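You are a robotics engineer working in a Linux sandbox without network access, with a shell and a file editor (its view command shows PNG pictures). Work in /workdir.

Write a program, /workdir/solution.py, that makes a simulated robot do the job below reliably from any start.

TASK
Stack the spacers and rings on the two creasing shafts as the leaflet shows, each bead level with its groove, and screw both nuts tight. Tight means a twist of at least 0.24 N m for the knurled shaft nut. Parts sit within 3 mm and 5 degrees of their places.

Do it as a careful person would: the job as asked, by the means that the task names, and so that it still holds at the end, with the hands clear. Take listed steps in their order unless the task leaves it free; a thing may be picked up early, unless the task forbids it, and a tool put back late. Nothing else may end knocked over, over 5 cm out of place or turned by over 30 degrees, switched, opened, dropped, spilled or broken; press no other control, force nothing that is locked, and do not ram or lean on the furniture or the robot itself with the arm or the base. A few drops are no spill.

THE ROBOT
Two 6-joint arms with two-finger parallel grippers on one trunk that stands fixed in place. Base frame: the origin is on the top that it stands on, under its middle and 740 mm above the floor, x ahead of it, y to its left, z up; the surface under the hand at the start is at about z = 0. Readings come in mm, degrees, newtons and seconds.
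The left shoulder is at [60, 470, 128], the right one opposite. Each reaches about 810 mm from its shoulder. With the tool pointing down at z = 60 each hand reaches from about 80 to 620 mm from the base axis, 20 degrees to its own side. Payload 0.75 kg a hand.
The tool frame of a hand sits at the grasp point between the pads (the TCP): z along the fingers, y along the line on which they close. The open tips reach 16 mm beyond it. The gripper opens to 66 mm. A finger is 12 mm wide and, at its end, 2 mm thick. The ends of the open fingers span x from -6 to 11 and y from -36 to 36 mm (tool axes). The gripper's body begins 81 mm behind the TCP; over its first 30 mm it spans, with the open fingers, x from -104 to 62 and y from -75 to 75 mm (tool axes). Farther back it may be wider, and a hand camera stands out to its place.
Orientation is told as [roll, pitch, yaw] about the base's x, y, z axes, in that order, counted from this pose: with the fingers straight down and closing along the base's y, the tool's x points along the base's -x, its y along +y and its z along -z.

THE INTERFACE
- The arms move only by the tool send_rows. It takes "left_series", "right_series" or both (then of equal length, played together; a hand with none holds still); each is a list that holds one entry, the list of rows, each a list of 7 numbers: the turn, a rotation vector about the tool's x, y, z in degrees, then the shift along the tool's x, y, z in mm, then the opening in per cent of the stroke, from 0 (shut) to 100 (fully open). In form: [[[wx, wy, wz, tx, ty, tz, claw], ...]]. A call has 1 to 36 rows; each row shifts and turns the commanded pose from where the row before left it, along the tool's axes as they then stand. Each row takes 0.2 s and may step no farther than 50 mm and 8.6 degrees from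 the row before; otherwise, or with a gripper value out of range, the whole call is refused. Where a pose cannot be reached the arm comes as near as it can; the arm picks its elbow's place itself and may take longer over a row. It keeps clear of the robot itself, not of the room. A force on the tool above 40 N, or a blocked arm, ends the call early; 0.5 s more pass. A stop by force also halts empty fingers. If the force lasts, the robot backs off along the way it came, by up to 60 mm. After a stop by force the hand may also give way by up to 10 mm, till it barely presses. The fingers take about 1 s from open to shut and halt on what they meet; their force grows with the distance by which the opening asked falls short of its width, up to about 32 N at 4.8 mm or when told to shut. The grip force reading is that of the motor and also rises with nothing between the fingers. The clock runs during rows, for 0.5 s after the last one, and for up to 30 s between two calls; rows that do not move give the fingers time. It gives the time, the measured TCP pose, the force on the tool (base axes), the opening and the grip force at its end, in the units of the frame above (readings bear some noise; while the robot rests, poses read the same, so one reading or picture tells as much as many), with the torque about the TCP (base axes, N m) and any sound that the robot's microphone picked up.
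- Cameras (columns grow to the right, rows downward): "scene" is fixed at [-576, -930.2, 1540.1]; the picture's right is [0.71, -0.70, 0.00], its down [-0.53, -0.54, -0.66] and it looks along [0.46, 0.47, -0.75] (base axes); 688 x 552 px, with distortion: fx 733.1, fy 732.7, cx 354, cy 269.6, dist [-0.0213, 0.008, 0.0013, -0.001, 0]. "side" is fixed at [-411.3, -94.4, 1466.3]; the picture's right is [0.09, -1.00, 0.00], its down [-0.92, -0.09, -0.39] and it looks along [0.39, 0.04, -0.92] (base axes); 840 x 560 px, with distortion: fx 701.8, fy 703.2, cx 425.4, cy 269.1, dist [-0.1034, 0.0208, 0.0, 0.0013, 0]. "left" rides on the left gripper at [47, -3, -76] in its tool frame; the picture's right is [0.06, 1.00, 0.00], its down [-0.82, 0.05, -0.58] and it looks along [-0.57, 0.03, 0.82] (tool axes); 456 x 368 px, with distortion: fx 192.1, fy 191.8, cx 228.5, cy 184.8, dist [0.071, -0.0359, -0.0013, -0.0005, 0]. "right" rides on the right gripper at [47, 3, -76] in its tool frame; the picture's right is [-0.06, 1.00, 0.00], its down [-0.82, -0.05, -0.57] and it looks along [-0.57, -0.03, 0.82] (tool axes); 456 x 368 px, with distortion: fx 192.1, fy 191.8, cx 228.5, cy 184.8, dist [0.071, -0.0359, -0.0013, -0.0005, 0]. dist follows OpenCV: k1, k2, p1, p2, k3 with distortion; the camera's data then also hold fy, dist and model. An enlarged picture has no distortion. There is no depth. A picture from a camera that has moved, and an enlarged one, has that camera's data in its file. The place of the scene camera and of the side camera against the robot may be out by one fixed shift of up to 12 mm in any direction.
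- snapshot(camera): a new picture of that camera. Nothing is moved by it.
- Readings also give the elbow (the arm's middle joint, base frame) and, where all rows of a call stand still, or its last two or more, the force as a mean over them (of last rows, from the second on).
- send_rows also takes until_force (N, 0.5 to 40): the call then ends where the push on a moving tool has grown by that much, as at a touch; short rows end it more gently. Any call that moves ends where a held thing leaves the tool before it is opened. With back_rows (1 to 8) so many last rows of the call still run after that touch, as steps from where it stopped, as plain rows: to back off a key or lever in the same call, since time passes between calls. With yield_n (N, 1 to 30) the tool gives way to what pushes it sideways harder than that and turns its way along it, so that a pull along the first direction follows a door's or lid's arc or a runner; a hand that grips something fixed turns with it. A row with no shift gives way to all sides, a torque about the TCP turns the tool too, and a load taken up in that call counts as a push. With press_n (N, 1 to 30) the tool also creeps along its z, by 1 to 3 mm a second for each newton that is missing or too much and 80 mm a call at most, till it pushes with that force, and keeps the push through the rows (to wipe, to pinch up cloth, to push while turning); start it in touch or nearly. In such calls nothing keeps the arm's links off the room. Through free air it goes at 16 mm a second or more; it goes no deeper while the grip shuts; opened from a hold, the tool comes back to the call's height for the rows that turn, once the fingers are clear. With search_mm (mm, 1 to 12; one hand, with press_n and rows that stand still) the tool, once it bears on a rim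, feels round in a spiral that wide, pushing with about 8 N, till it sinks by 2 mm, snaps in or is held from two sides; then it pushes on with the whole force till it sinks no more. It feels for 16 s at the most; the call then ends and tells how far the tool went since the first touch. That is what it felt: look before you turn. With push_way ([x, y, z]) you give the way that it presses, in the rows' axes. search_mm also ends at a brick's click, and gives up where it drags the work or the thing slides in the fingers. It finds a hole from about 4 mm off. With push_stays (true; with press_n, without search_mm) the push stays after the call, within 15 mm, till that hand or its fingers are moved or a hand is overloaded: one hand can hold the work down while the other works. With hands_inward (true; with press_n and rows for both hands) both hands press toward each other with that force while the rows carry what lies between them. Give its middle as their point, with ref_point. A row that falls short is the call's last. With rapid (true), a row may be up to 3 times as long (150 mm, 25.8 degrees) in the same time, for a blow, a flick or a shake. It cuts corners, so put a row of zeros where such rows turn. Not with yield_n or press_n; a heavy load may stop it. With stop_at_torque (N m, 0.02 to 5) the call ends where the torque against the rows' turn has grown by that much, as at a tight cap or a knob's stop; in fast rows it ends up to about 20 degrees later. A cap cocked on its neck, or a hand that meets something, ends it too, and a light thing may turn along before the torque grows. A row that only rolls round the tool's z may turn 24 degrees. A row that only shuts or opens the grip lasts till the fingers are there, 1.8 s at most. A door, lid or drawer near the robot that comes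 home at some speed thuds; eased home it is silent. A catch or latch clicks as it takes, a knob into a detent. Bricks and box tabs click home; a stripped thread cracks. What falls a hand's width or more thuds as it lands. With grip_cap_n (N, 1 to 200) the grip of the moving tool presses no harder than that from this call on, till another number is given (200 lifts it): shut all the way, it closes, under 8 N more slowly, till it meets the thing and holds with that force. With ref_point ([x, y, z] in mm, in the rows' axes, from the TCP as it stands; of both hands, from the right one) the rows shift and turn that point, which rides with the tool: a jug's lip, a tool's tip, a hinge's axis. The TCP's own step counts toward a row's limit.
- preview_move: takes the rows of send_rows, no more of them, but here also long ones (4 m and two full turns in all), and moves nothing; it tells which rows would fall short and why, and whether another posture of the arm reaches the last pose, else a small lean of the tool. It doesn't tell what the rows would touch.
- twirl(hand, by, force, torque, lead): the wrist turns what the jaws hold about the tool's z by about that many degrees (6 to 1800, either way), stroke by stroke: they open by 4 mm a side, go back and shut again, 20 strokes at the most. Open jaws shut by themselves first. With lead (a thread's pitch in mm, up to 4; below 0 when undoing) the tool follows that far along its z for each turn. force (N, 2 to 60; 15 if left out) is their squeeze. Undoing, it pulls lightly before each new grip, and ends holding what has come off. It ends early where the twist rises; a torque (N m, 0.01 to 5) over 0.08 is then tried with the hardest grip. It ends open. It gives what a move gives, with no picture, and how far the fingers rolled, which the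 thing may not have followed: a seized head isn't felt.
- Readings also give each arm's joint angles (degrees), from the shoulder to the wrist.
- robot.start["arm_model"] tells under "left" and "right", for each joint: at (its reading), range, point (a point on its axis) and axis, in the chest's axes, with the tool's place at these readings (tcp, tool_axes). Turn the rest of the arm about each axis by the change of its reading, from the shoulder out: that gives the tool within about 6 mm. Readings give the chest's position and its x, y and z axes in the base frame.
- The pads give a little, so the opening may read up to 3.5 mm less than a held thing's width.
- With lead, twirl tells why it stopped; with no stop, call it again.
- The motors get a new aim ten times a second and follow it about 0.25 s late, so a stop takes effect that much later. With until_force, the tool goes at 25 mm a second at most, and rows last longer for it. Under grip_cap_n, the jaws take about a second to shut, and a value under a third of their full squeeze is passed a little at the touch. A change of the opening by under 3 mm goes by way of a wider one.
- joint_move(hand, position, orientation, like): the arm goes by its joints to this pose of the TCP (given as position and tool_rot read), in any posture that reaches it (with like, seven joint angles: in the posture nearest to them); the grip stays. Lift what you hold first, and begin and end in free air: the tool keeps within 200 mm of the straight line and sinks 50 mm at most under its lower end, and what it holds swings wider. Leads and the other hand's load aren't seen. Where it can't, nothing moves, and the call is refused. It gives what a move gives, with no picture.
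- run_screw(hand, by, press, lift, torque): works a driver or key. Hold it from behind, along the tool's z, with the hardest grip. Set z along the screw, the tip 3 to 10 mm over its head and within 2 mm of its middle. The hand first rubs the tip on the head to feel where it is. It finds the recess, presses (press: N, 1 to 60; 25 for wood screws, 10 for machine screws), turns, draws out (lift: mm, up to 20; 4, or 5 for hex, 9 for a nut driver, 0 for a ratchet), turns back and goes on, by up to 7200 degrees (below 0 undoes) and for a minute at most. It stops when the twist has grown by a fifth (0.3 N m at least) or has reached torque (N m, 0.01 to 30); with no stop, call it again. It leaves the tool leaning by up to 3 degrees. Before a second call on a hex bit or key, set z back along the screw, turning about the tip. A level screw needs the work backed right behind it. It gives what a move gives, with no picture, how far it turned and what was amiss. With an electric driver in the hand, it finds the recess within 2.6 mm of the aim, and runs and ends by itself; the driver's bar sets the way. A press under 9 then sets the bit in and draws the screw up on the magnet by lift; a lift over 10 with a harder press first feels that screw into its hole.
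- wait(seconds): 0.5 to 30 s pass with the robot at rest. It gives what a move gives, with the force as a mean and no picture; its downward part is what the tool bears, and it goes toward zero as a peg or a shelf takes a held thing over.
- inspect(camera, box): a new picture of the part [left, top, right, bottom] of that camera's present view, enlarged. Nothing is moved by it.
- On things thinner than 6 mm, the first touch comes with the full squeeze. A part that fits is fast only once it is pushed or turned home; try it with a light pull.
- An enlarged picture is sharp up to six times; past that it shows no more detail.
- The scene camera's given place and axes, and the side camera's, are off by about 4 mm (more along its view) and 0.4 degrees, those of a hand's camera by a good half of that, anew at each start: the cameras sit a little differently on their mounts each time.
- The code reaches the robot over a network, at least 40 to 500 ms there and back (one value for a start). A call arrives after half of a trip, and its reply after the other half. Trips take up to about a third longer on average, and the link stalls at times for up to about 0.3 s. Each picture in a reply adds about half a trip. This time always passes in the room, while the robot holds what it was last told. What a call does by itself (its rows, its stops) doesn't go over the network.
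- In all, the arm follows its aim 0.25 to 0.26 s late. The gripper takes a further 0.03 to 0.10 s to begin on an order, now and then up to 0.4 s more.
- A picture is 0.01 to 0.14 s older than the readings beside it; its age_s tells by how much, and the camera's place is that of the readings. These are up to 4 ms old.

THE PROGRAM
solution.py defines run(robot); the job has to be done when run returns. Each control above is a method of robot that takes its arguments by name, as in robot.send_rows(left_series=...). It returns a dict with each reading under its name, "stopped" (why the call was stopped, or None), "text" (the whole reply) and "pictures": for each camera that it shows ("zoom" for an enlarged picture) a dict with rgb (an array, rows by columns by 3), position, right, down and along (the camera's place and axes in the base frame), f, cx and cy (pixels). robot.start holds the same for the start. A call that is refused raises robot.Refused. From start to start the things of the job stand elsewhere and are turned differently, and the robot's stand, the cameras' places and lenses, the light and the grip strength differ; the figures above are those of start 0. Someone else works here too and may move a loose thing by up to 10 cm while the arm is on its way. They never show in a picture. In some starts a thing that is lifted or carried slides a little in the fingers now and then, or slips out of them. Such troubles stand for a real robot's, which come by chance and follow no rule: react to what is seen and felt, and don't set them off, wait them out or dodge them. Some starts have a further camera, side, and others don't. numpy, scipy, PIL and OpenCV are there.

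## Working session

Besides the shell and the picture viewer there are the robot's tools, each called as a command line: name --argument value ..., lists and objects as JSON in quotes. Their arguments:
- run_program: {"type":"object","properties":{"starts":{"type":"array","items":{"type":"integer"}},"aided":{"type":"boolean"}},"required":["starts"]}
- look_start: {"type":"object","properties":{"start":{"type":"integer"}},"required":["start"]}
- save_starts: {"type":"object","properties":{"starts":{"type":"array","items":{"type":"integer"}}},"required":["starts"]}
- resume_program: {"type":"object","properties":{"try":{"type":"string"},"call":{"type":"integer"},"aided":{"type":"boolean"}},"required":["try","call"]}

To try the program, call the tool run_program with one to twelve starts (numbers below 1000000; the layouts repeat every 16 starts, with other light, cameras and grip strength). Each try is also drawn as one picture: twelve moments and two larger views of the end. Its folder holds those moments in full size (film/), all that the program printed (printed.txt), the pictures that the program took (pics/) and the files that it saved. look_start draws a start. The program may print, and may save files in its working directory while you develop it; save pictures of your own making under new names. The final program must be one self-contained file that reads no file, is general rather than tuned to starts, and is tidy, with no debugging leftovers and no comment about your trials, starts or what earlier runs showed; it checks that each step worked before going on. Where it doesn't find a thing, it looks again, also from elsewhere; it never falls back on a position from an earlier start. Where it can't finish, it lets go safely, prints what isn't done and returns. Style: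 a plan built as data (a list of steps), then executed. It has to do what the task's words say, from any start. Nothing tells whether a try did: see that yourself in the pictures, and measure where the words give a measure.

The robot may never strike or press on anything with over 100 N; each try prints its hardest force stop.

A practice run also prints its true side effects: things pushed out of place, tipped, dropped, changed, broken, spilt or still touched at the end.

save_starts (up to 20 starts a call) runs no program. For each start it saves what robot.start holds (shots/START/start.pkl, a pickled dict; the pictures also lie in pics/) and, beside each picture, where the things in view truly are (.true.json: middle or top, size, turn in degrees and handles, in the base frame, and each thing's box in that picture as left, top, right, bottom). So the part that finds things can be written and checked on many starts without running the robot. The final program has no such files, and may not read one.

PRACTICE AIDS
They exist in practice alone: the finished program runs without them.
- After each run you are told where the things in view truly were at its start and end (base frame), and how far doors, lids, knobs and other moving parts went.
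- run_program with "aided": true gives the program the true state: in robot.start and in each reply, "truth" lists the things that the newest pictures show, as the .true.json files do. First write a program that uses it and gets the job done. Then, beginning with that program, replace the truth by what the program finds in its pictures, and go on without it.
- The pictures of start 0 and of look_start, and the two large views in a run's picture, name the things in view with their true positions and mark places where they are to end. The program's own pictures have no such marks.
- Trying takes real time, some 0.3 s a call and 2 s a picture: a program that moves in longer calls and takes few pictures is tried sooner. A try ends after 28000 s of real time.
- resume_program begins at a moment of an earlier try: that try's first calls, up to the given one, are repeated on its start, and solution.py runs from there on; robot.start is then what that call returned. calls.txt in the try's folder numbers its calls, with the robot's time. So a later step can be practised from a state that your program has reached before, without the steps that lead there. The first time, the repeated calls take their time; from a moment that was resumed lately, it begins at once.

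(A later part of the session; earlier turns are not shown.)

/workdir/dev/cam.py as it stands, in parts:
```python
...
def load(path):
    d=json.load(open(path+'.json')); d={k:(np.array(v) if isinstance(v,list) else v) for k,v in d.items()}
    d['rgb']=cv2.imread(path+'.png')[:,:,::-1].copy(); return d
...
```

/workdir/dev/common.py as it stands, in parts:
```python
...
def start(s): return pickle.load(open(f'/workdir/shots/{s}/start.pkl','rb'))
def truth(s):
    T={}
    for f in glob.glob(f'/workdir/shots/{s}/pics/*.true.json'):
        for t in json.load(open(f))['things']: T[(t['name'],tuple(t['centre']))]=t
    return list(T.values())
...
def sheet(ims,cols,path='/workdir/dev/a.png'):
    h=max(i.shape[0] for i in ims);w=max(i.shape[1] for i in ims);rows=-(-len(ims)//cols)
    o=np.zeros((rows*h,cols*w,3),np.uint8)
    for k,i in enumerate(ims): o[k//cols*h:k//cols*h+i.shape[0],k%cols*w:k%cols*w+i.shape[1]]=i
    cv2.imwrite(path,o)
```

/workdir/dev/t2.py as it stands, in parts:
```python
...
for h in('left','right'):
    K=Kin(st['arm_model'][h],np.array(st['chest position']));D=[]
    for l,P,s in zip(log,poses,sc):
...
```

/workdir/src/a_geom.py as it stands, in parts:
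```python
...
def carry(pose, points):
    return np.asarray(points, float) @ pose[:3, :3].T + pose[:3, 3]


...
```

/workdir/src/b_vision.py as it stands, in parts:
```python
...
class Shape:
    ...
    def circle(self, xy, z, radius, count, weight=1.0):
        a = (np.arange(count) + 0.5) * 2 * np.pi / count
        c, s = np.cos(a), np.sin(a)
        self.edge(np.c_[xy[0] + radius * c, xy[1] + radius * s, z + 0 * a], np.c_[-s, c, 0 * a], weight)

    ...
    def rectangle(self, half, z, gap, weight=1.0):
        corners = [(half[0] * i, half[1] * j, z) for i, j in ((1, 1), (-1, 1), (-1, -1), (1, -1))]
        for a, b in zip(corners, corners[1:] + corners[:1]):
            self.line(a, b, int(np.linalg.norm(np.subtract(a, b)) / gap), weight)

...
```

```bash
cd /workdir; cat src/a_geom.py src/b_vision.py
```

```text
import time

import cv2
import numpy as np
from scipy import ndimage, optimize

# ---------------------------------------------------------------- rigid motions

UP = np.array([0.0, 0.0, 1.0])
DOWNWARD = np.diag([-1.0, 1.0, -1.0])


def unit(v):
    return v / np.linalg.norm(v, axis=-1, keepdims=True)


def turn(vector):
    """Rotation matrix of a rotation vector in degrees."""
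    return cv2.Rodrigues(np.radians(np.asarray(vector, float)))[0]


def turn_of(matrix):
    """Rotation vector, in degrees, of a rotation matrix."""
    return np.degrees(cv2.Rodrigues(np.ascontiguousarray(matrix))[0].ravel())


def frame(place=(0, 0, 0), axes=None):
    pose = np.eye(4)
    pose[:3, 3] = place
    if axes is not None:
        pose[:3, :3] = axes
    return pose


def nudge(step):
    """Pose of a step given as three turns in degrees and three shifts."""
    return frame(step[3:], turn(step[:3]))


def step_of(pose):
    return np.r_[turn_of(pose[:3, :3]), pose[:3, 3]]


def inverse(pose):
    return frame(-pose[:3, :3].T @ pose[:3, 3], pose[:3, :3].T)


def carry(pose, points):
    return np.asarray(points, float) @ pose[:3, :3].T + pose[:3, 3]


def from_angles(roll, pitch, yaw):
    return turn([0, 0, yaw]) @ turn([0, pitch, 0]) @ turn([roll, 0, 0]) @ DOWNWARD


def swing(a, b):
    """The shortest rotation that takes direction a to direction b."""
    axis = np.cross(a, b)
    size = np.linalg.norm(axis)
    if size < 1e-9:
        return np.eye(3)
    return turn(axis / size * np.degrees(np.arctan2(size, a @ b)))


def angle_between(a, b):
    return float(np.degrees(np.arccos(np.clip(unit(a) @ unit(b), -1, 1))))


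# ---------------------------------------------------------------- pictures and shape fitting

class View:
    """An enlarged (distortion-free) picture, its camera pose and its edge strengths."""

    def __init__(self, picture, pose=None):
        self.rgb = np.asarray(picture["rgb"])
        self.f = float(picture["f"])
        self.centre = np.array([picture["cx"], picture["cy"]], float)
        self.size = np.array(self.rgb.shape[1::-1])
        self.pose = camera_pose(picture) if pose is None else pose
        self.hidden = np.zeros(self.rgb.shape[:2], np.uint8)
        self.slopes = {}

    @property
    def place(self):
        return self.pose[:3, 3]

    def project(self, points):
        local = carry(inverse(self.pose), points)
        return local[..., :2] / np.maximum(local[..., 2:], 1.0) * self.f + self.centre

    def rays(self, pixels):
        flat = (np.asarray(pixels, float) - self.centre) / self.f
        return np.concatenate([flat, np.ones_like(flat[..., :1])], -1) @ self.pose[:3, :3].T

    def on_level(self, pixels, z):
        rays = self.rays(pixels)
        return self.place + rays * ((z - self.place[2]) / rays[..., 2:])

    def shows(self, pixels, margin=2):
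        inside = np.all((pixels > margin) & (pixels < self.size - 1 - margin), -1)
        at = np.clip(np.round(pixels), 0, self.size - 1).astype(int)
        return inside & (self.hidden[at[..., 1], at[..., 0]] == 0)

    def hide(self, points, margin=2.0):
        """Leave out the part of the picture that the hull of these points covers."""
        hull = cv2.convexHull(np.clip(self.project(points), -5000, 5000).astype(np.int32))
        cv2.fillConvexPoly(self.hidden, hull, 1)
        cv2.polylines(self.hidden, [hull], True, 1, max(1, int(2 * margin * self.f / 180)))

    def slope(self, blur):
        """Colour structure tensor (xx, xy, yy) of the picture at a blur in pixels."""
        if blur not in self.slopes:
            colour = cv2.GaussianBlur(shades(self.rgb), (0, 0), blur)
            gx = cv2.Sobel(colour, cv2.CV_32F, 1, 0, scale=(blur + 0.5) / 4)
            gy = cv2.Sobel(colour, cv2.CV_32F, 0, 1, scale=(blur + 0.5) / 4)
            self.slopes[blur] = np.dstack([(gx * gx).sum(2), (gx * gy).sum(2), (gy * gy).sum(2)])
        return self.slopes[blur]

    def edge_strength(self, pixels, normals, blur):
        """Contrast across the given normals, at pixels of shape (points, samples, 2)."""
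        tensor = sample(self.slope(blur), pixels)
        nx, ny = normals[:, None, 0], normals[:, None, 1]
        across = tensor[..., 0] * nx * nx + 2 * tensor[..., 1] * nx * ny + tensor[..., 2] * ny * ny
        along = tensor[..., 0] + tensor[..., 2] - across
        return np.sqrt(np.maximum(across - 3 * along, 0))


def camera_pose(picture):
    u, _, vt = np.linalg.svd(np.column_stack([picture["right"], picture["down"], picture["along"]]))
    return frame(picture["position"], u @ vt)


def shades(rgb):
    """Log brightness and two colour opponents, all little affected by shadow and exposure."""
    log = np.log(rgb.astype(np.float32) + 25)
    r, g, b = log[..., 0], log[..., 1], log[..., 2]
    return np.dstack([(r + g + b) / 3, 1.6 * (r - g), 0.6 * (r + g - 2 * b)])


def sample(image, pixels):
    pixels = np.asarray(pixels, np.float32)
    return cv2.remap(image, pixels[..., 0], pixels[..., 1], cv2.INTER_LINEAR)


class Shape:
    """Edges of a rigid thing made of upright tubes and boxes, in its own frame."""

    def __init__(self):
        self.points, self.tangents, self.weights = np.zeros((0, 3)), np.zeros((0, 3)), np.zeros(0)
        self.tubes, self.boxes, self.flanks = [], [], []

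    def edge(self, points, tangents, weight):
        self.points = np.vstack([self.points, points])
        self.tangents = np.vstack([self.tangents, tangents])
        self.weights = np.r_[self.weights, np.full(len(points), float(weight))]

    def circle(self, xy, z, radius, count, weight=1.0):
        a = (np.arange(count) + 0.5) * 2 * np.pi / count
        c, s = np.cos(a), np.sin(a)
        self.edge(np.c_[xy[0] + radius * c, xy[1] + radius * s, z + 0 * a], np.c_[-s, c, 0 * a], weight)

    def line(self, a, b, count, weight=1.0):
        a, b = np.array(a, float), np.array(b, float)
        share = (np.arange(count)[:, None] + 0.5) / count
        self.edge(a + share * (b - a), np.tile(unit(b - a), (count, 1)), weight)

    def rectangle(self, half, z, gap, weight=1.0):
        corners = [(half[0] * i, half[1] * j, z) for i, j in ((1, 1), (-1, 1), (-1, -1), (1, -1))]
        for a, b in zip(corners, corners[1:] + corners[:1]):
            self.line(a, b, int(np.linalg.norm(np.subtract(a, b)) / gap), weight)

    def tube(self, xy, z0, z1, radius, bore=0.0, flank=0):
        self.tubes.append((np.array(xy, float), z0, z1, radius, bore))
        if flank:
            self.flanks.append((np.array(xy, float), z0, z1, radius, flank))

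    def outline(self, eye):
        """All edge points for this eye point, and which of them the shape itself leaves in sight."""
        points, tangents, weights = [self.points], [self.tangents], [self.weights]
        for xy, z0, z1, radius, count in self.flanks:
            away = eye[:2] - xy
            spread = np.arccos(min(1.0, radius / np.linalg.norm(away)))
            z = z0 + (z1 - z0) * (np.arange(count) + 0.5) / count
            for a in np.arctan2(away[1], away[0]) + np.array([spread, -spread]):
                points.append(np.c_[np.tile(xy + radius * np.array([np.cos(a), np.sin(a)]), (count, 1)), z])
                tangents.append(np.tile(UP, (count, 1)))
                weights.append(np.ones(count))
        points = np.vstack(points)
        return points, np.vstack(tangents), np.concatenate(weights), ~self.blocks(points, eye)

    def blocks(self, points, eye, skin=0.35):
        """Whether the lines from the points to the eye pass through the shape."""
        way = eye - points
        way[np.abs(way) < 1e-9] = 1e-9
        blocked = np.zeros(len(points), bool)

        def slab(axis, low, high):
            a, b = (low + skin - points[:, axis]) / way[:, axis], (high - skin - points[:, axis]) / way[:, axis]
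            return np.minimum(a, b), np.maximum(a, b)

        def barrel(xy, radius):
            off, flat = points[:, :2] - xy, way[:, :2]
            a, b = (flat * flat).sum(1), (off * flat).sum(1)
            root = np.sqrt(np.maximum(b * b - a * ((off * off).sum(1) - radius ** 2), 0))
            return (-b - root) / a, (-b + root) / a

        for xy, z0, z1, radius, bore in self.tubes:
            (a, b), (c, d) = slab(2, z0, z1), barrel(xy, radius - skin)
            enter, leave = np.maximum(np.maximum(a, c), 0), np.minimum(np.minimum(b, d), 1)
            hit = enter < leave
            if bore:
                c, d = barrel(xy, bore + skin)
                hit &= (enter < c) | (leave > d)
            blocked |= hit
        for low, high in self.boxes:
            spans = np.array([slab(i, low[i], high[i]) for i in range(3)])
            blocked |= np.maximum(spans[:, 0].max(0), 0) < np.minimum(spans[:, 1].min(0), 1)
        return blocked


def edges_in(view, shape, pose):
    """The shape's edge points that the view shows: local points, pixels, normals, weights."""
    points, tangents, weights, free = shape.outline(carry(inverse(pose), view.place))
    pixels = view.project(carry(pose, points))
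    run = view.project(carry(pose, points + 0.1 * tangents)) - pixels + 1e-9
    keep = free & view.shows(pixels)
    return points[keep], pixels[keep], unit(run[keep] @ [[0, 1], [-1, 0]]), weights[keep]


CLEAR_EDGE = 0.06


def edge_offsets(view, pixels, normals, reach):
    """For each point, the way along its normal to the likeliest edge, and how clear that is."""
    steps = np.linspace(-reach, reach, int(4 * reach) + 1)
    strength = view.edge_strength(pixels[:, None] + steps[:, None] * normals[:, None], normals, 0.7)
    before, here, after = strength[:, :-2], strength[:, 1:-1], strength[:, 2:]
    clear = here ** 2 / (here ** 2 + CLEAR_EDGE ** 2) * ((here >= before) & (here > after))
    best = (clear * here ** 0.3 * np.exp(-2 * (steps[1:-1] / reach) ** 2)).argmax(1)
    at = np.arange(len(best)), best
    bend = np.minimum(before[at] - 2 * here[at] + after[at], -1e-9)
    between = np.clip(0.5 * (before[at] - after[at]) / bend, -0.5, 0.5)
    return steps[best + 1] + between * (steps[1] - steps[0]), clear[at]


class Fit:
    def __init__(self, pose, score, count, sureness):
        self.pose, self.score, self.count, self.sureness = pose, score, count, sureness


def fit_shape(views, shape, pose, doubt, expected=None, reaches=(6, 4, 3, 2, 2)):
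    """Draws the shape onto the edges in the views.

    doubt is the spread (six steps in the shape's frame) or the covariance of the expected pose.
    The fit's score is the share of the shape's visible edges that the pictures bear out.
    """
    expected = pose if expected is None else expected
    doubt = np.asarray(doubt, float)
    prior = np.diag(doubt ** -2.0) if doubt.ndim == 1 else np.linalg.inv(doubt)
    score, count, sureness = 0.0, 0, np.zeros((6, 6))
    for reach in reaches:
        found = []
        for view in views:
            points, pixels, normals, weights = edges_in(view, shape, pose)
            if len(points):
                offsets, clear = edge_offsets(view, pixels, normals, reach * max(1.0, view.f / 500))
                found.append((view, points, pixels + offsets[:, None] * normals, normals, weights, clear))
        if not found:
            return Fit(pose, 0.0, 0, sureness)
        for _ in range(3):
            sureness, pull, borne, total = np.zeros((6, 6)), np.zeros(6), 0.0, 0.0
            for view, points, targets, normals, weights, clear in found:
                relative = inverse(view.pose) @ pose
                local = carry(relative, points)
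                flat = local[:, :2] / local[:, 2:]
                grain = max(1.0, view.f / 500)
                miss = ((targets - flat * view.f - view.centre) * normals).sum(1) / grain
                push = np.c_[normals, -(normals * flat).sum(1)] * view.f / grain / local[:, 2:] @ relative[:3, :3]
                rows = np.c_[np.radians(np.cross(points, push)), push]
                trust = weights * clear / (1 + (miss / (0.25 * reach)) ** 2) ** 2
                sureness += rows.T @ (rows * trust[:, None])
                pull += rows.T @ (trust * miss)
                borne += (weights * clear * np.exp(-0.5 * (miss / 0.9) ** 2)).sum()
                total += weights.sum()
            off = step_of(inverse(expected) @ pose)
            pose = pose @ nudge(np.linalg.solve(sureness + prior, pull - prior @ off))
        score, count = borne / total, sum(len(entry[1]) for entry in found)
    return Fit(pose, score, count, sureness)


def likely_poses(view, shape, poses, reach, keep=3, blur=1.5):
    """Slides the shape, in each of the poses, over the picture; gives the best matches as poses."""
    side = np.arange(-reach, reach + 0.1, 1.3 * blur)
    shifts = np.stack(np.meshgrid(side, side), -1).reshape(-1, 2)
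    found = []
    for pose in poses:
        _, pixels, normals, weights = edges_in(view, shape, pose)
        if len(pixels) < 10:
            continue
        thin = slice(None, None, 1 + len(pixels) // 160)
        at = pixels[thin, None] + shifts
        strength = view.edge_strength(at, normals[thin], blur)
        clear = strength / (strength + 2 * CLEAR_EDGE) * view.shows(at)
        match = (weights[thin] @ clear / weights[thin].sum()).reshape(len(side), -1)
        peaks = np.flatnonzero(match == ndimage.maximum_filter(match, 5))
        middle = pixels.mean(0)
        for peak in peaks[np.argsort(-match.flat[peaks])[:keep]]:
            found.append((match.flat[peak], pose, middle, shifts[peak]))
    best = []
    for _, pose, middle, shift in sorted(found, key=lambda entry: -entry[0])[:keep]:
        axes = swing(unit(view.rays(middle)), unit(view.rays(middle + shift)))
        best.append(frame(view.place - axes @ view.place, axes) @ pose)
    return best
```

```bash
cd /workdir; cat src/c_things.py; cat dev/common.py dev/armkin.py
```

```text
# ---------------------------------------------------------------- the things and how to find them

class Kind:
    """A sort of part: sizes in mm, and its colour as two opponents against a neutral grey."""

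    def __init__(self, height, radius, face, bore, tint):
        self.height, self.radius, self.face, self.bore = height, radius, face, bore
        self.tint = np.array(tint, float)
        self.shape = Shape()
        self.add_to(self.shape, (0, 0), 0, 48)

    def add_to(self, shape, xy, foot, count):
        top = foot + self.height
        shape.circle(xy, top, self.face, count)
        shape.circle(xy, top, self.bore, count * 2 // 3)
        shape.circle(xy, foot, self.face, count, 0.3)
        shape.tube(xy, foot, top, self.face, self.bore, flank=self.height // 6)


KINDS = {
    "red spacer": Kind(10, 17.0, 16.8, 10.3, (1.17, 0.51)),
    "blue spacer": Kind(14, 17.0, 16.8, 10.3, (-0.39, -0.53)),
    "green spacer": Kind(20, 17.0, 16.8, 10.3, (-0.69, 0.11)),
    "orange spacer": Kind(24, 17.0, 16.8, 10.3, (0.63, 0.82)),
    "purple spacer": Kind(34, 17.0, 16.8, 10.3, (0.39, -0.38)),
    "silver spacer": Kind(42, 17.0, 16.8, 10.3, (0.0, 0.0)),
    "brass bead ring": Kind(14, 26.5, 24.8, 10.3, (0.31, 0.86)),
    "black groove ring": Kind(22, 25.0, 24.8, 10.3, (-0.02, -0.07)),
    "knurled nut": Kind(15, 18.0, 17.6, 6.2, (0.0, 0.0)),
}
NUT = "knurled nut"
BENCH_TINT = np.array([0.21, 0.27])

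SHAFTS = {"bead": np.array([0.0, 55.1]), "groove": np.array([0.0, -55.1])}
COLLAR_TOP, SHOULDER, TIP = 39.7, 146.0, 168.7
PLATE, BLOCK = (35.7, 117.8, 7.6), (31.2, 87.8, 26.2)
BOARD = np.array([[0, 210, 2], [0, -210, 2], [148, -210, 259], [148, 210, 259]], float)


def fixture_shape(stacks):
    """The bolted plate with its two shafts, and the parts named in stacks on them."""
    shape = Shape()
    for (x, y, z), weight in ((PLATE, 1.0), (BLOCK, 0.5)):
        shape.rectangle((x, y), z, 6, weight)
        shape.boxes.append(((-x, -y, -5), (x, y, z)))
    for xy in ((20, 103), (-20, 103), (20, -103), (-20, -103)):
        shape.circle(xy, 9.1, 7.05, 12)
    for shaft, xy in SHAFTS.items():
        shape.circle(xy, 39.4, 18.9, 28)
        shape.tube(xy, 20, 39.4, 18.9)
        level = COLLAR_TOP
        for name in stacks.get(shaft, ()):
            KINDS[name].add_to(shape, xy, level, 24)
            level += KINDS[name].height
        shape.tube(xy, 20, 141, 9.7)
        shape.tube(xy, 141, SHOULDER, 8.0)
        shape.tube(xy, SHOULDER, TIP, 5.0)
        if level < 134:
            shape.flanks.append((xy, level, 140, 9.73, int((140 - level) / 7)))
        shape.tube(xy, SHOULDER, 166, 5.8, flank=4)
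        shape.circle(xy, TIP, 5.05, 20, 1.5)
    return shape


def leaflet_shape():
    shape = Shape()
    for a, b in zip(BOARD, np.roll(BOARD, 1, 0)):
        shape.line(a, b, 30)
    return shape


def grid(xs, ys, z=0.0):
    x, y = np.meshgrid(xs, ys, indexing="ij")
    return np.stack([x, y, np.full(x.shape, float(z))], -1)


def neutral_shades(view):
    """The picture's shades, with the colour cast taken out by way of the brown bench top."""
    colour = shades(view.rgb)
    pixels = view.project(grid(np.arange(-40, 400, 12), np.arange(-440, 441, 12))).reshape(-1, 2)
    pixels = pixels[view.shows(pixels)]
    if len(pixels) > 20:
        seen = sample(colour, pixels[None])[0]
        brown = seen[np.linalg.norm(seen[:, 1:] - BENCH_TINT, axis=1) < 0.25]
        if len(brown) > 10:
            colour = colour - np.r_[np.median(brown[:, 0]), np.median(brown[:, 1:], 0) - BENCH_TINT]
    return colour.astype(np.float32)


def likeness(kind, colour, rgb):
    """How well each pixel's colour fits the kind, from 0 to 1. Glare washes a colour out."""
    tint = colour[..., 1:]
    size = np.linalg.norm(kind.tint)
    glare = np.clip((rgb.max(-1) - 225.0) / 25, 0, 1)
    share = np.clip(tint @ kind.tint / max(size, 0.2) ** 2, 0.55 * (1 - glare), 1.5)
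    miss = np.linalg.norm(tint - share[..., None] * kind.tint, axis=-1) / (0.13 + 0.07 * size + 0.1 * glare)
    fits = np.exp(-0.5 * miss ** 4)
    if kind is KINDS["black groove ring"]:
        fits *= 1 - glare
    return fits.astype(np.float32)


def find_on_bench(view, shape, mask, inside, outside, xs, ys, yaws):
    """Finds an upright thing by where the mask covers its inside points and not the outside ones."""
    places = grid(xs, ys).reshape(-1, 1, 3)
    mask = cv2.GaussianBlur(mask.astype(np.float32), (0, 0), 1.0)
    guesses = []
    for yaw in yaws:
        axes = turn([0, 0, yaw])
        cover = [sample(mask, view.project(places + points @ axes.T)).mean(1) for points in (inside, outside)]
        match = cover[0] - cover[1]
        guesses.append((match.max(), frame(places[match.argmax(), 0], axes)))
    fits = []
    for _, guess in sorted(guesses, key=lambda entry: -entry[0])[:3]:
        for pose in likely_poses(view, shape, [guess], 8, keep=2):
            fits.append(fit_shape([view], shape, pose, (0.4, 0.4, 10, 30, 30, 8), guess, (8, 6, 4, 3, 2, 2)))
    return max(fits, key=lambda fit: fit.score, default=None)


def find_fixture(view):
    green = neutral_shades(view)[..., 1] < -0.1
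    inside = grid((-26, 0, 26), np.linspace(-108, 108, 11), 12).reshape(-1, 3)
    outside = np.vstack([grid((-52, 52), np.linspace(-108, 108, 7), 12).reshape(-1, 3),
                         grid((-26, 0, 26), (-134, 134), 12).reshape(-1, 3)])
    return find_on_bench(view, fixture_shape({}), green, inside, outside,
                         np.arange(70, 330, 5), np.arange(-160, 161, 5), np.arange(-40, 41, 4))


def find_leaflet(view):
    colour = neutral_shades(view)
    white = (colour[..., 0] > 0.3) & (colour[..., 1] < 0.15)
    middle = BOARD.mean(0)
    rim = leaflet_shape().points[::2] - middle
    return find_on_bench(view, leaflet_shape(), white, middle + 0.93 * rim, middle + 1.07 * rim,
                         np.arange(250, 480, 8), np.arange(-260, 261, 8), np.arange(-24, 25, 3))


def face_likeness(view, kind, pose, fits):
    """Mean colour likeness over the part's top face."""
    face = Shape()
    for share in (0.3, 0.7):
        face.circle((0, 0), kind.height, kind.bore + share * (kind.face - kind.bore), 24)
    pixels = view.project(carry(pose, face.points))
    pixels = pixels[view.shows(pixels)]
    return float(sample(fits, pixels[None]).mean()) if len(pixels) >= 28 else 0.0


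class Part:
    def __init__(self, name, pose, score):
        self.name, self.kind, self.pose, self.score = name, KINDS[name], pose, score

    @property
    def place(self):
        return self.pose[:3, 3]


def find_parts(view, middle, half, doubt=(0.4, 0.4, 0.1, 9, 9, 2)):
    """The parts that lie flat on the bench within half of middle, the surest first."""
    colour, cell = neutral_shades(view), 1.5
    xs, ys = (np.arange(m - h - 30, m + h + 30, cell) for m, h in zip(middle, half))
    spread = np.hypot(*np.mgrid[-24:25, -24:25]) * cell
    found = []
    for name, kind in KINDS.items():
        fits = likeness(kind, colour, view.rgb) * (view.hidden == 0)
        face = (spread > kind.bore) & (spread < kind.face)
        around = (spread > kind.radius + 2) & (spread < kind.radius + 9)
        kernel = (face / face.sum() - 0.7 * around / around.sum()).astype(np.float32)
        match = sum(share * cv2.filter2D(sample(fits, view.project(grid(xs, ys, z))), -1, kernel)
                    for z, share in ((kind.height, 0.6), (0, 0.4)))
        peaks = np.argwhere((match == ndimage.maximum_filter(match, 21)) & (match > 0.28))
        for i, j in sorted(peaks, key=lambda peak: -match[tuple(peak)])[:6]:
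            guess = frame((xs[i], ys[j], 0))
            per_mm = view.f / np.linalg.norm(guess[:3, 3] - view.place)
            reaches = np.clip(np.array([3, 2, 1.2, 1.2]) * per_mm, 1.5, 6)
            tries = [fit_shape([view], kind.shape, pose, doubt, guess, reaches)
                     for pose in likely_poses(view, kind.shape, [guess], 7 * per_mm + 2, 2, 1.0 + (per_mm > 1.2))]
            for fit in tries:
                found.append(Part(name, fit.pose, fit.score * face_likeness(view, kind, fit.pose, fits)))
    parts = []
    for part in sorted(found, key=lambda part: -part.score):
        top = view.project(part.place + part.kind.height * UP)
        width = 22 * view.f / np.linalg.norm(part.place - view.place)
        if part.score > 0.35 and all(np.linalg.norm(top - view.project(other.place + other.kind.height * UP)) > width
                                     for other in parts):
            parts.append(part)
    return parts


import sys,pickle,json,glob,os
for f in sorted(glob.glob('/workdir/src/[a-y]_*.py')): exec(compile(open(f).read(),f,'exec'))
np.set_printoptions(precision=2,suppress=True,linewidth=200)
STARTS=list(range(32))+[1003,2004,3005,4007]
def start(s): return pickle.load(open(f'/workdir/shots/{s}/start.pkl','rb'))
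def truth(s):
    T={}
    for f in glob.glob(f'/workdir/shots/{s}/pics/*.true.json'):
        for t in json.load(open(f))['things']: T[(t['name'],tuple(t['centre']))]=t
    return list(T.values())
def undist(p,k=1.5):
    K=np.array([[p['f'],0,p['cx']],[0,p['fy'],p['cy']],[0,0,1]]);h,w=p['rgb'].shape[:2]
    N=np.array([[p['f']*k,0,p['cx']*k],[0,p['f']*k,p['cy']*k],[0,0,1]])
    m=cv2.initUndistortRectifyMap(K,p['dist'],None,N,(int(w*k),int(h*k)),cv2.CV_32FC1)
    return dict(p,rgb=cv2.remap(p['rgb'],*m,cv2.INTER_CUBIC),f=p['f']*k,cx=p['cx']*k,cy=p['cy']*k)
def draw(view,shape,pose,im=None,col=(0,255,0),k=1):
    if im is None: im=cv2.resize(view.rgb[:,:,::-1],None,fx=k,fy=k,interpolation=cv2.INTER_CUBIC)
    _,px,n,w=edges_in(view,shape,pose)
    for p in px: cv2.circle(im,tuple(((p+.5)*k*8-4).round().astype(int)),8,col,-1,shift=3)
    return im
def sheet(ims,cols,path='/workdir/dev/a.png'):
    h=max(i.shape[0] for i in ims);w=max(i.shape[1] for i in ims);rows=-(-len(ims)//cols)
    o=np.zeros((rows*h,cols*w,3),np.uint8)
    for k,i in enumerate(ims): o[k//cols*h:k//cols*h+i.shape[0],k%cols*w:k%cols*w+i.shape[1]]=i
    cv2.imwrite(path,o)
class Kin:
    def __init__(s,model,chest):
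        k=[0,1,3,4,5,6]
        s.at=np.array(model['at'])[k]; s.range=np.array(model['range'])[k]
        s.point=np.array(model['point'])[k]+chest; s.axis=unit(np.array(model['axis'])[k])
        u,_,vt=np.linalg.svd(np.array(model['tool_axes']).T)
        s.home=frame(np.array(model['tcp'])+chest,u@vt)
    def chain(s,q):
        T=np.eye(4);pts=[];ax=[]
        for p,a,d in zip(s.point,s.axis,q-s.at):
            pts.append(carry(T,p));ax.append(T[:3,:3]@a)
            R=turn(a*d);T=T@frame(p-R@p,R)
        return T@s.home,np.array(pts),np.array(ax)
    def fk(s,q): return s.chain(q)[0]
    def jac(s,q):
        T,p,a=s.chain(q)
        return np.vstack([a.T,np.radians(np.cross(a,T[:3,3]-p)).T])
    def ik(s,T,q):
        q=q.copy()
        for i in range(20):
            C=s.fk(q);e=np.r_[turn_of(T[:3,:3]@C[:3,:3].T),T[:3,3]-C[:3,3]]
            d=np.linalg.solve(s.jac(q),e);q+=d*min(1,20/max(abs(d).max(),1e-9))
            if abs(d).max()<1e-4:break
        return q
def joints(r,h): return np.array(r[h+'_joint angles'])[[0,1,3,4,5,6]]
def tool(r,h): return frame(r[h+'_position'],from_angles(*r[h+'_tool_rot']))
```

```bash
cd /workdir; cat solution.py; cat dev/ba.py; cat dev/calib.py; cat dev/t7.py; ls runs/005_start3 runs/005_start3/film; cat runs/005_start3/calls.txt | head -20
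```

```text
import numpy as np
from scipy.spatial.transform import Rotation as Rot
R0=np.diag([-1.,1,-1])
def rpy2R(r): return Rot.from_euler('xyz',r,degrees=True).as_matrix()@R0
def R2rpy(R): return Rot.from_matrix(R@R0).as_euler('xyz',degrees=True)
def pose(r,h): return np.array(r[h+'_position'],float), rpy2R(r[h+'_tool_rot'])
def rows_between(p0,Ra,p1,Rb,claw,step=30,ang=7):
    rv=Rot.from_matrix(Ra.T@Rb).as_rotvec(degrees=True)
    n=int(max(1,np.ceil(np.linalg.norm(p1-p0)/step),np.ceil(np.linalg.norm(rv)/ang)))
    out=[];R=Ra.copy();dR=Rot.from_rotvec(rv/n,degrees=True).as_matrix()
    for i in range(n):
        out.append([*map(float,rv/n),*map(float,R.T@(p1-p0)/n),claw]);R=R@dR
    return out
import pickle,time
def run(robot):
    log=[]
    S={h:list(pose(robot.start,h)) for h in('left','right')}
    def go(h,p1,rpy,claw=100,**k):
        p,R=S[h]
        p1=np.array(p1,float);R1=rpy2R(rpy)
        rows=rows_between(p,R,p1,R1,claw)
        r=robot.send_rows(**{h+'_series':[rows+[[0]*6+[claw]]]},**k)
        S[h]=[p1,R1]
        if r['stopped']: print(r['stopped'])
        return r
    def shot(h,r,boxes=([0,0,456,368],)):
        for b in boxes:
            t=time.time()
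            z=robot.inspect(camera=h,box=b)['pictures']['zoom']
            log.append(dict(h=h,r={k:v for k,v in r.items() if k!='text'},pic=z,cmd=S[h]))
            print(z['rgb'].shape,z['f'],round(time.time()-t,2))
    for h,s in(('left',1),('right',-1)):
        r=go(h,[300,470*s,325],[0,0,0]);shot(h,r)
        r=go(h,[250,300*s,300],[0,0,-40*s]);shot(h,r)
        for P,o in [([180,120*s,260],[0,0,-75*s]),([180,65*s,230],[0,0,-75*s]),([180,65*s,200],[0,0,-75*s]),([180,50*s,200],[0,0,-75*s]),([180,70*s,200],[0,0,-75*s]),
                    ([190,70*s,200],[0,0,-75*s]),([170,70*s,200],[0,0,-75*s]),([180,65*s,220],[0,0,-75*s]),([180,65*s,220],[0,0,-45*s]),([180,65*s,220],[0,0,0]),([180,65*s,220],[0,0,-120*s]),([180,65*s,220],[0,0,-170*s]),
                    ([180,65*s,220],[0,0,-80*s]),([180,-45*s,220],[0,0,-80*s]),([180,-45*s,200],[0,0,-80*s]),([180,-55*s,200],[0,0,-80*s]),([180,-35*s,200],[0,0,-80*s]),([180,-45*s,260],[0,0,-80*s]),
                    ([180,160*s,240],[-20*s,0,-80*s]),([180,160*s,240],[0,-25,-80*s]),([180,160*s,240],[0,20,-80*s]),([180,200*s,200],[0,0,-70*s]),([180,200*s,150],[0,0,-70*s]),([100,200*s,180],[0,0,-70*s]),([260,240*s,180],[0,0,-70*s]),([200,300*s,200],[0,0,-70*s]),([200,300*s,280],[0,0,-70*s])]:
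            r=go(h,P,o);shot(h,r)
            if P==[180,65*s,200]: shot(h,r,([170,20,330,190],[215,95,291,160]))
        r=go(h,[300,470*s,325],[0,0,0])
    pickle.dump((log,robot.start),open('log.pkl','wb'))
    for b in ([305,250,345,290],[300,300,345,340]): robot.inspect(camera='scene',box=b)
import sys;sys.path.insert(0,'dev')
from calib import *
np.set_printoptions(precision=2,suppress=True,linewidth=200)
log,st=pickle.load(open('runs/005_start3/log.pkl','rb'))
parts=[t for t in st['truth'] if t['size'][0]<55 and t['tilt']==0]
poses=pickle.load(open('dev/fit5.pkl','rb'))
G.update(Fx=182,Fy=16,Fa=0)
def rect(s,half,z,gap,weight=1.0):
    c=[(half[0]*i,half[1]*j,z) for i,j in((1,1),(-1,1),(-1,-1),(1,-1))]
    for k,(a,b) in enumerate(zip(c,c[1:]+c[:1])): s.line(a,b,(11,34)[k%2],weight)
Shape.rectangle=rect
def model(G,P=parts): return fixture(G,P,frame((G['Fx'],G['Fy'],0),turn([0,0,G['Fa']])))
views=[]
for l in log:
    v=View(l['pic']);h=l['h'];r=l['r'];T=frame(r[h+'_position'],from_angles(*r[h+'_tool_rot']))
    for s in(1,-1): v.hide(carry(T,finger_hull(66,s)),3)
    v.T=T;v.h=h;views.append(v)
S=model(G,());F=frame((182,16,0))
for i,v in enumerate(views):
    E=nudge([3.6,0.3,-7.1,5,-2,3] if v.h=='left' else [.5,-2,-5,-6,2,3])
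    c=[poses[i],v.T@inverse(E)@inverse(v.T)@F]
    c+=likely_poses(v,S,c[1:],20) if v.f<200 else [poses[i-1]]
    f=max([fit_shape([v],S,p,[3,3,3,30,30,30]) for p in c],key=lambda f:f.score);poses[i]=f.pose;v.s=f.score
print(np.array([v.s for v in views]))
keys=list(G)
for it,reach in enumerate([6,5,4,3,2.5,2,2,2,2,2]):
    S=model(G);Ss=[model({**G,k:G[k]+.01}) for k in keys]
    H=np.eye(len(keys))*.05;g=np.zeros(len(keys));sc=[]
    for i,v in enumerate(views):
        if it>1:
            f=fit_shape([v],S,poses[i],[3,3,3,30,30,30],reaches=(reach+1,reach));poses[i]=f.pose;sc.append(f.score)
        P=poses[i];eye=carry(inverse(P),v.place)
        pts,tan,w,free=S.outline(eye);px=v.project(carry(P,pts));keep=free&v.shows(px)
        if keep.sum()<20: continue
        n=unit((v.project(carry(P,pts+.1*tan))-px+1e-9)[keep]@[[0,1],[-1,0]]);px=px[keep]
        gr=max(1,v.f/500)
        o,cl=edge_offsets(v,px,n,reach*gr);o/=gr
        d=lambda PP,X:((v.project(carry(PP,X[keep]))-px)*n).sum(1)/.01/gr
        Jp=np.array([d(P@nudge(np.eye(6)[k]*.01),pts) for k in range(6)]).T
        Jg=np.array([d(P,s.outline(eye)[0]) for s in Ss]).T
        W=w[keep]*cl/(1+(o/(.3*reach))**2)**2*(3 if v.f>200 else 1)
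        A=np.linalg.inv(Jp.T@(Jp*W[:,None])+np.eye(6)*1e-3);B=Jg.T@(Jp*W[:,None])
        H+=Jg.T@(Jg*W[:,None])-B@A@B.T;g+=Jg.T@(W*o)-B@A@Jp.T@(W*o)
    if it<2:
        m=np.array([k[0]=='F' for k in keys]);dx=np.zeros(len(keys));dx[m]=1.5*np.linalg.solve(H[m][:,m],g[m])
    else: dx=np.linalg.solve(H,g)*1.3
    for k,x in zip(keys,dx): G[k]+=x
    if it%3==0: print(np.mean(sc or [0]).round(3),{k:round(float(x),2) for k,x in G.items()})
print(np.array(sc))
F=frame((G['Fx'],G['Fy'],0),turn([0,0,G['Fa']]))
pickle.dump((G,poses,sc),open('dev/ba5.pkl','wb'))
ims=[draw(views[i],S,poses[i],k=1.5) for i in(4,5,6,35,36,37)]
cv2.imwrite('dev/a.png',np.vstack([np.hstack(ims[:3]),np.hstack(ims[3:])]))
import sys,pickle,json
exec(open('src/a_geom.py').read()+open('src/b_vision.py').read())
G=dict(px=35,py=117,pz=6,bx=30,by=85,bz=22,cr=17,cz=36,sy=55,sr=10,tz=163.5,tr=5,wx=20,wy=103,wr=6.5,wz=7,thr=6,bore=10.5,br=24.5)
def fixture(G,parts=(),F=None):
    s=Shape()
    s.rectangle((G['px'],G['py']),G['pz'],6); s.boxes.append(((-G['px'],-G['py'],-5),(G['px'],G['py'],G['pz'])))
    s.rectangle((G['bx'],G['by']),G['bz'],6,.5); s.boxes.append(((-G['bx'],-G['by'],0),(G['bx'],G['by'],G['bz'])))
    for y in (G['sy'],-G['sy']):
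        s.circle((0,y),G['cz'],G['cr'],28); s.tube((0,y),20,G['cz'],G['cr'])
        s.tube((0,y),G['cz'],134,G['sr'],flank=14); s.tube((0,y),134,140,8.5); s.tube((0,y),143,161,G['thr'],flank=4)
        s.circle((0,y),G['tz'],G['tr'],20)
    for i in(1,-1):
        for j in(1,-1): s.circle((i*G['wx'],j*G['wy']),G['wz'],G['wr'],12)
    for t in parts:
        xy=carry(inverse(F),t['centre'])[:2];h=t['size'][2];r=t['size'][0]/2
        if 'brass' in t['name']: r=G['br']
        b=6 if 'nut' in t['name'] else G['bore']
        s.circle(xy,h,r,24);s.circle(xy,h,b,16);s.tube(xy,0,h,r,b)
    return s
def finger_hull(w,side):
    return np.array([[x,side*(w/2+y),z] for x,y,z in [(7,0,16.5),(7,3,16.5),(-7,0,16.5),(-7,3,16.5),(17,0,-45),(-17,0,-75),(17,45,-45),(-17,45,-75),(17,70,-45)]])
def draw(view,shape,pose,im=None,col=(0,255,0),k=2):
    if im is None: im=cv2.resize(view.rgb[:,:,::-1],None,fx=k,fy=k,interpolation=cv2.INTER_CUBIC)
    _,px,n,w=edges_in(view,shape,pose)
    for p in px: cv2.circle(im,tuple(((p+.5)*k*8-4).round().astype(int)),8,col,-1,shift=3)
    return im
if __name__=='__main__':
    log,st=pickle.load(open('runs/005_start3/log.pkl','rb'))
    parts=[t for t in st['truth'] if t['size'][0]<55 and t['tilt']==0]
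    F=frame((182,16,0))
    S=fixture(G,parts,F)
    out=[];ims=[]
    for i,l in enumerate(log):
        v=View(l['pic']);h=l['h'];r=l['r']
        T=frame(r[h+'_position'],from_angles(*r[h+'_tool_rot']))
        for s in(1,-1): v.hide(carry(T,finger_hull(66,s)))
        if v.f>200: init=[out[-1].pose]
        else:
            c=v.place
            cands=[frame(c+d*UP-turn([0,0,a])@c,turn([0,0,a]))@F for a in(-6,-3,0,3,6) for d in(-10,5,20)]
            init=likely_poses(v,S,cands,36,keep=5)
        fits=[fit_shape([v],S,p,[5,5,5,50,50,50],reaches=(8,6,4,3,2,2)) for p in init]
        f=max(fits,key=lambda f:f.score);out.append(f)
        E=inverse(T)@F@inverse(f.pose)@T
        print(i,h[0],round(f.score,2),f.count,np.round(r[h+'_position']),step_of(E).round(1))
        im=draw(v,S,f.pose);im[cv2.resize(v.hidden,None,fx=2,fy=2)>0,2]+=40;ims.append(im)
    pickle.dump([f.pose for f in out],open('dev/fit5.pkl','wb'))
    cv2.imwrite('dev/a.png',np.vstack([np.hstack([ims[i] for i in (4,5)]),np.hstack([ims[i] for i in (35,36)])]))
from common import *
import time
fx=pickle.load(open('fx.pkl','rb'));good=[];bad=[];miss=0;t0=time.time()
def test(v,T,F,L,tag):
    global miss
    v.hide(carry(L,BOARD),0)
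    t=[(x['name'].replace('shaft ',''),np.array(x['centre'][:2])) for x in T if x['name'].replace('shaft ','') in KINDS]
    P=find_parts(v,(170,0),(260,460));got=set()
    for p in P:
        m=[i for i,(n,c) in enumerate(t) if n==p.name and np.linalg.norm(c-p.place[:2])<15]
        if m: good.append((p.score,np.linalg.norm(t[m[0]][1]-p.place[:2])));got.add(m[0])
        else:
            n,c=min(t,key=lambda x:np.linalg.norm(x[1]-p.place[:2]))
            if np.any(abs(carry(inverse(F),p.place)[:2])>(45,125)): bad.append((tag,p.name,round(p.score,2),p.place.round(0),n,round(np.linalg.norm(c-p.place[:2]))))
    return got,t
for s in STARTS[:20]:
    d=start(s);F=frame((130,-35,0)) if s%16 in(0,13,14) else frame((180,15,0));G=set();n=[]
    for c in('scene','side'):
        v=View(undist(d['pictures'][c],1.3));P,sc,L,_=fx[s,c]
        if sc<.5: continue
        C=F@inverse(P);v.pose=C@v.pose;g,t=test(v,truth(s),F,C@L,(s,c));G|=g;n.append(len(g))
    print(s,n,[t[i] for i in range(len(t)) if i not in G])
print(np.percentile(good,[2,10,50,90,98],axis=0).T,time.time()-t0)
for b in bad: print(b)
runs/005_start3:
calls.txt
film
film.png
log.pkl
pics
printed.txt
solution.py

runs/005_start3/film:
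00_0s.png
01_11s.png
02_17s.png
03_30s.png
04_41s.png
05_52s.png
06_58s.png
07_69s.png
08_83s.png
09_96s.png
10_102s.png
11_115s.png
1 1.0 s send_rows
2 1.1 s inspect
3 3.2 s send_rows
4 3.3 s inspect
5 5.6 s send_rows
6 5.7 s inspect
7 7.2 s send_rows
8 7.3 s inspect
9 8.4 s send_rows
10 8.6 s inspect
11 8.7 s inspect
12 8.9 s inspect
13 9.9 s send_rows
14 10.1 s inspect
15 11.1 s send_rows
16 11.2 s inspect
17 12.3 s send_rows
18 12.4 s inspect
19 13.5 s send_rows
20 13.6 s inspect
```

View /workdir/start0/pics/000_side.png

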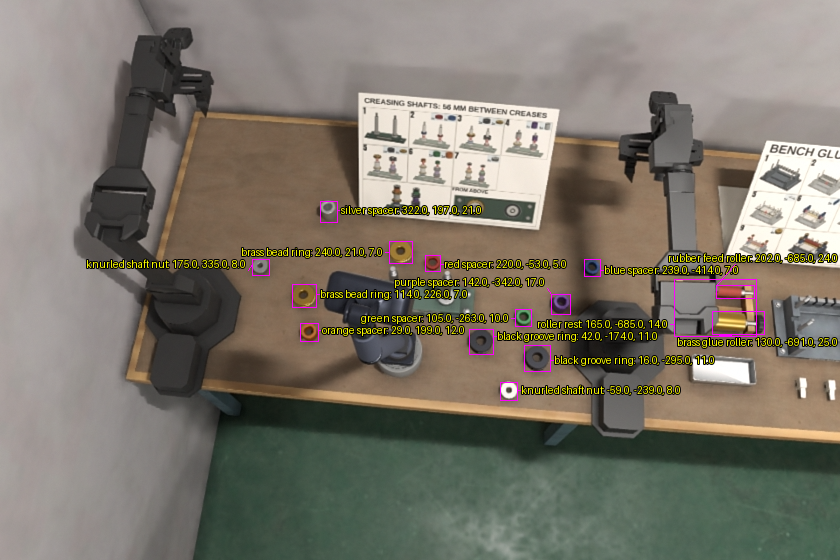

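View /workdir/start0/pics/000_scene.png

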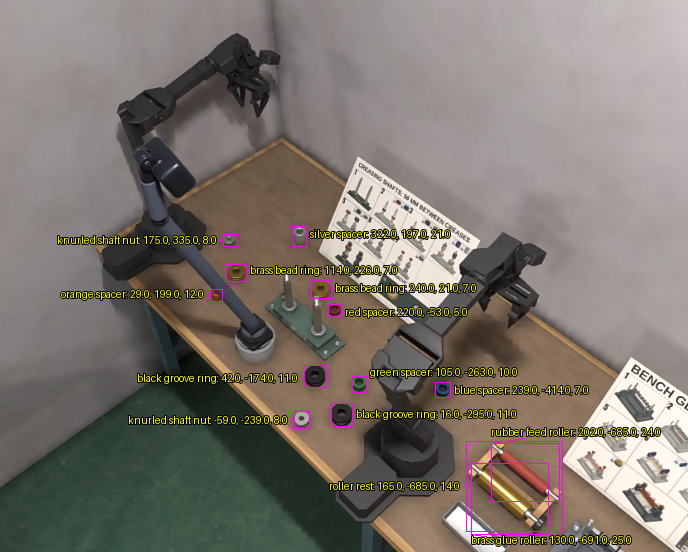

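```bash
cd /workdir/dev; cat > lay.py <<'E'
from common import *
fx=pickle.load(open('fx.pkl','rb'))
COL={'red':(0,0,255),'blue':(255,80,0),'green':(0,180,0),'orange':(0,140,255),'purple':(200,0,160),'silver':(170,170,170),'brass':(0,200,220),'black':(30,30,30),'knurled':(255,255,0)}
ims=[]
k=.42
def px(p): return (int((560-p[1])*k),int((520-p[0])*k))
for s in range(16):
    im=np.full((int(640*k),int(1120*k),3),235,np.uint8)
    F=np.array((130,-35)) if s%16 in(0,13,14) else np.array((180,15))
    cv2.rectangle(im,px(F+(36,118)),px(F-(36,118)),(60,120,60),1)
    for y in(55,-55): cv2.circle(im,px(F+(0,y)),4,(0,0,0),-1)
    cv2.circle(im,px((0,0)),int(50*k),(90,60,60),1)
    for y in(470,-470): cv2.circle(im,px((60,y)),int(100*k),(90,60,60),1)
    L=fx[s,'side'][2]
    cv2.polylines(im,[np.array([px(p) for p in carry(L,BOARD)])],True,(0,0,0),1)
    for t in truth(s):
        n=t['name'].split()[0]
        if t['name'].replace('shaft ','') in KINDS: cv2.circle(im,px(t['centre']),int(t['size'][0]/2*k),COL[n],-1)
    cv2.putText(im,str(s),(5,20),0,.7,(0,0,0),2);cv2.rectangle(im,(0,0),im.shape[1::-1],(0,0,0),1)
    ims.append(im)
sheet(ims,4)
m=start(0)['arm_model'];print(m['left'])
for s in (0,1,2,3,16,17): print(start(s)['chest position'],start(s)['arm_model']['left']['point'][:2],start(s)['arm_model']['right']['point'][:2])
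E
python3 lay.py
```

```text
{'at': [0.05, -2.87, 0.0, 82.4, -0.13, 101.2, -0.35], 'range': [[-175.0, 175.0], [-104.0, 70.0], [0.0, 0.0], [2.0, 178.0], [-175.0, 175.0], [-105.0, 126.0], [-175.0, 175.0]], 'point': [[60.0, 470.0, -48.0], [60.0, 470.0, 0.0], [60.0, 470.0, 0.0], [104.4, 470.0, 302.6], [301.1, 469.8, 339.0], [399.4, 469.7, 357.2], [398.1, 469.9, 252.5]], 'axis': [[0.0, 0.0, -1.0], [0.0009, 1.0, 0.0], [0.0, 0.0, 0.0], [0.0009, 1.0, 0.0], [-0.9833, 0.0009, -0.1818], [0.0004, 1.0, 0.0023], [0.0127, -0.0023, 0.9999]], 'slides': [False, False, False, False, False, False, False], 'tcp': [397.0, 470.2, 157.5], 'tool_axes': [[-0.9999, 0.0058, 0.0119], [0.0058, 1.0, 0.0022], [-0.0119, 0.0023, -0.9999]]}
[0.1, 0.0, 127.9] [[60.0, 470.0, -48.0], [60.0, 470.0, 0.0]] [[60.0, -470.0, -48.0], [60.0, -470.0, 0.0]]
[-0.1, -0.1, 128.0] [[60.0, 470.0, -48.0], [60.0, 470.0, 0.0]] [[60.0, -470.0, -48.0], [60.0, -470.0, 0.0]]
[-0.0, 0.0, 127.9] [[60.0, 470.0, -48.0], [60.0, 470.0, 0.0]] [[60.0, -470.0, -48.0], [60.0, -470.0, 0.0]]
[0.1, 0.1, 127.8] [[60.0, 470.0, -48.0], [60.0, 470.0, 0.0]] [[60.0, -470.0, -48.0], [60.0, -470.0, 0.0]]
[0.1, -0.1, 127.9] [[60.0, 470.0, -48.0], [60.0, 470.0, 0.0]] [[60.0, -470.0, -48.0], [60.0, -470.0, 0.0]]
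[-0.1, -0.0, 128.0] [[60.0, 470.0, -48.0], [60.0, 470.0, 0.0]] [[60.0, -470.0, -48.0], [60.0, -470.0, 0.0]]
```

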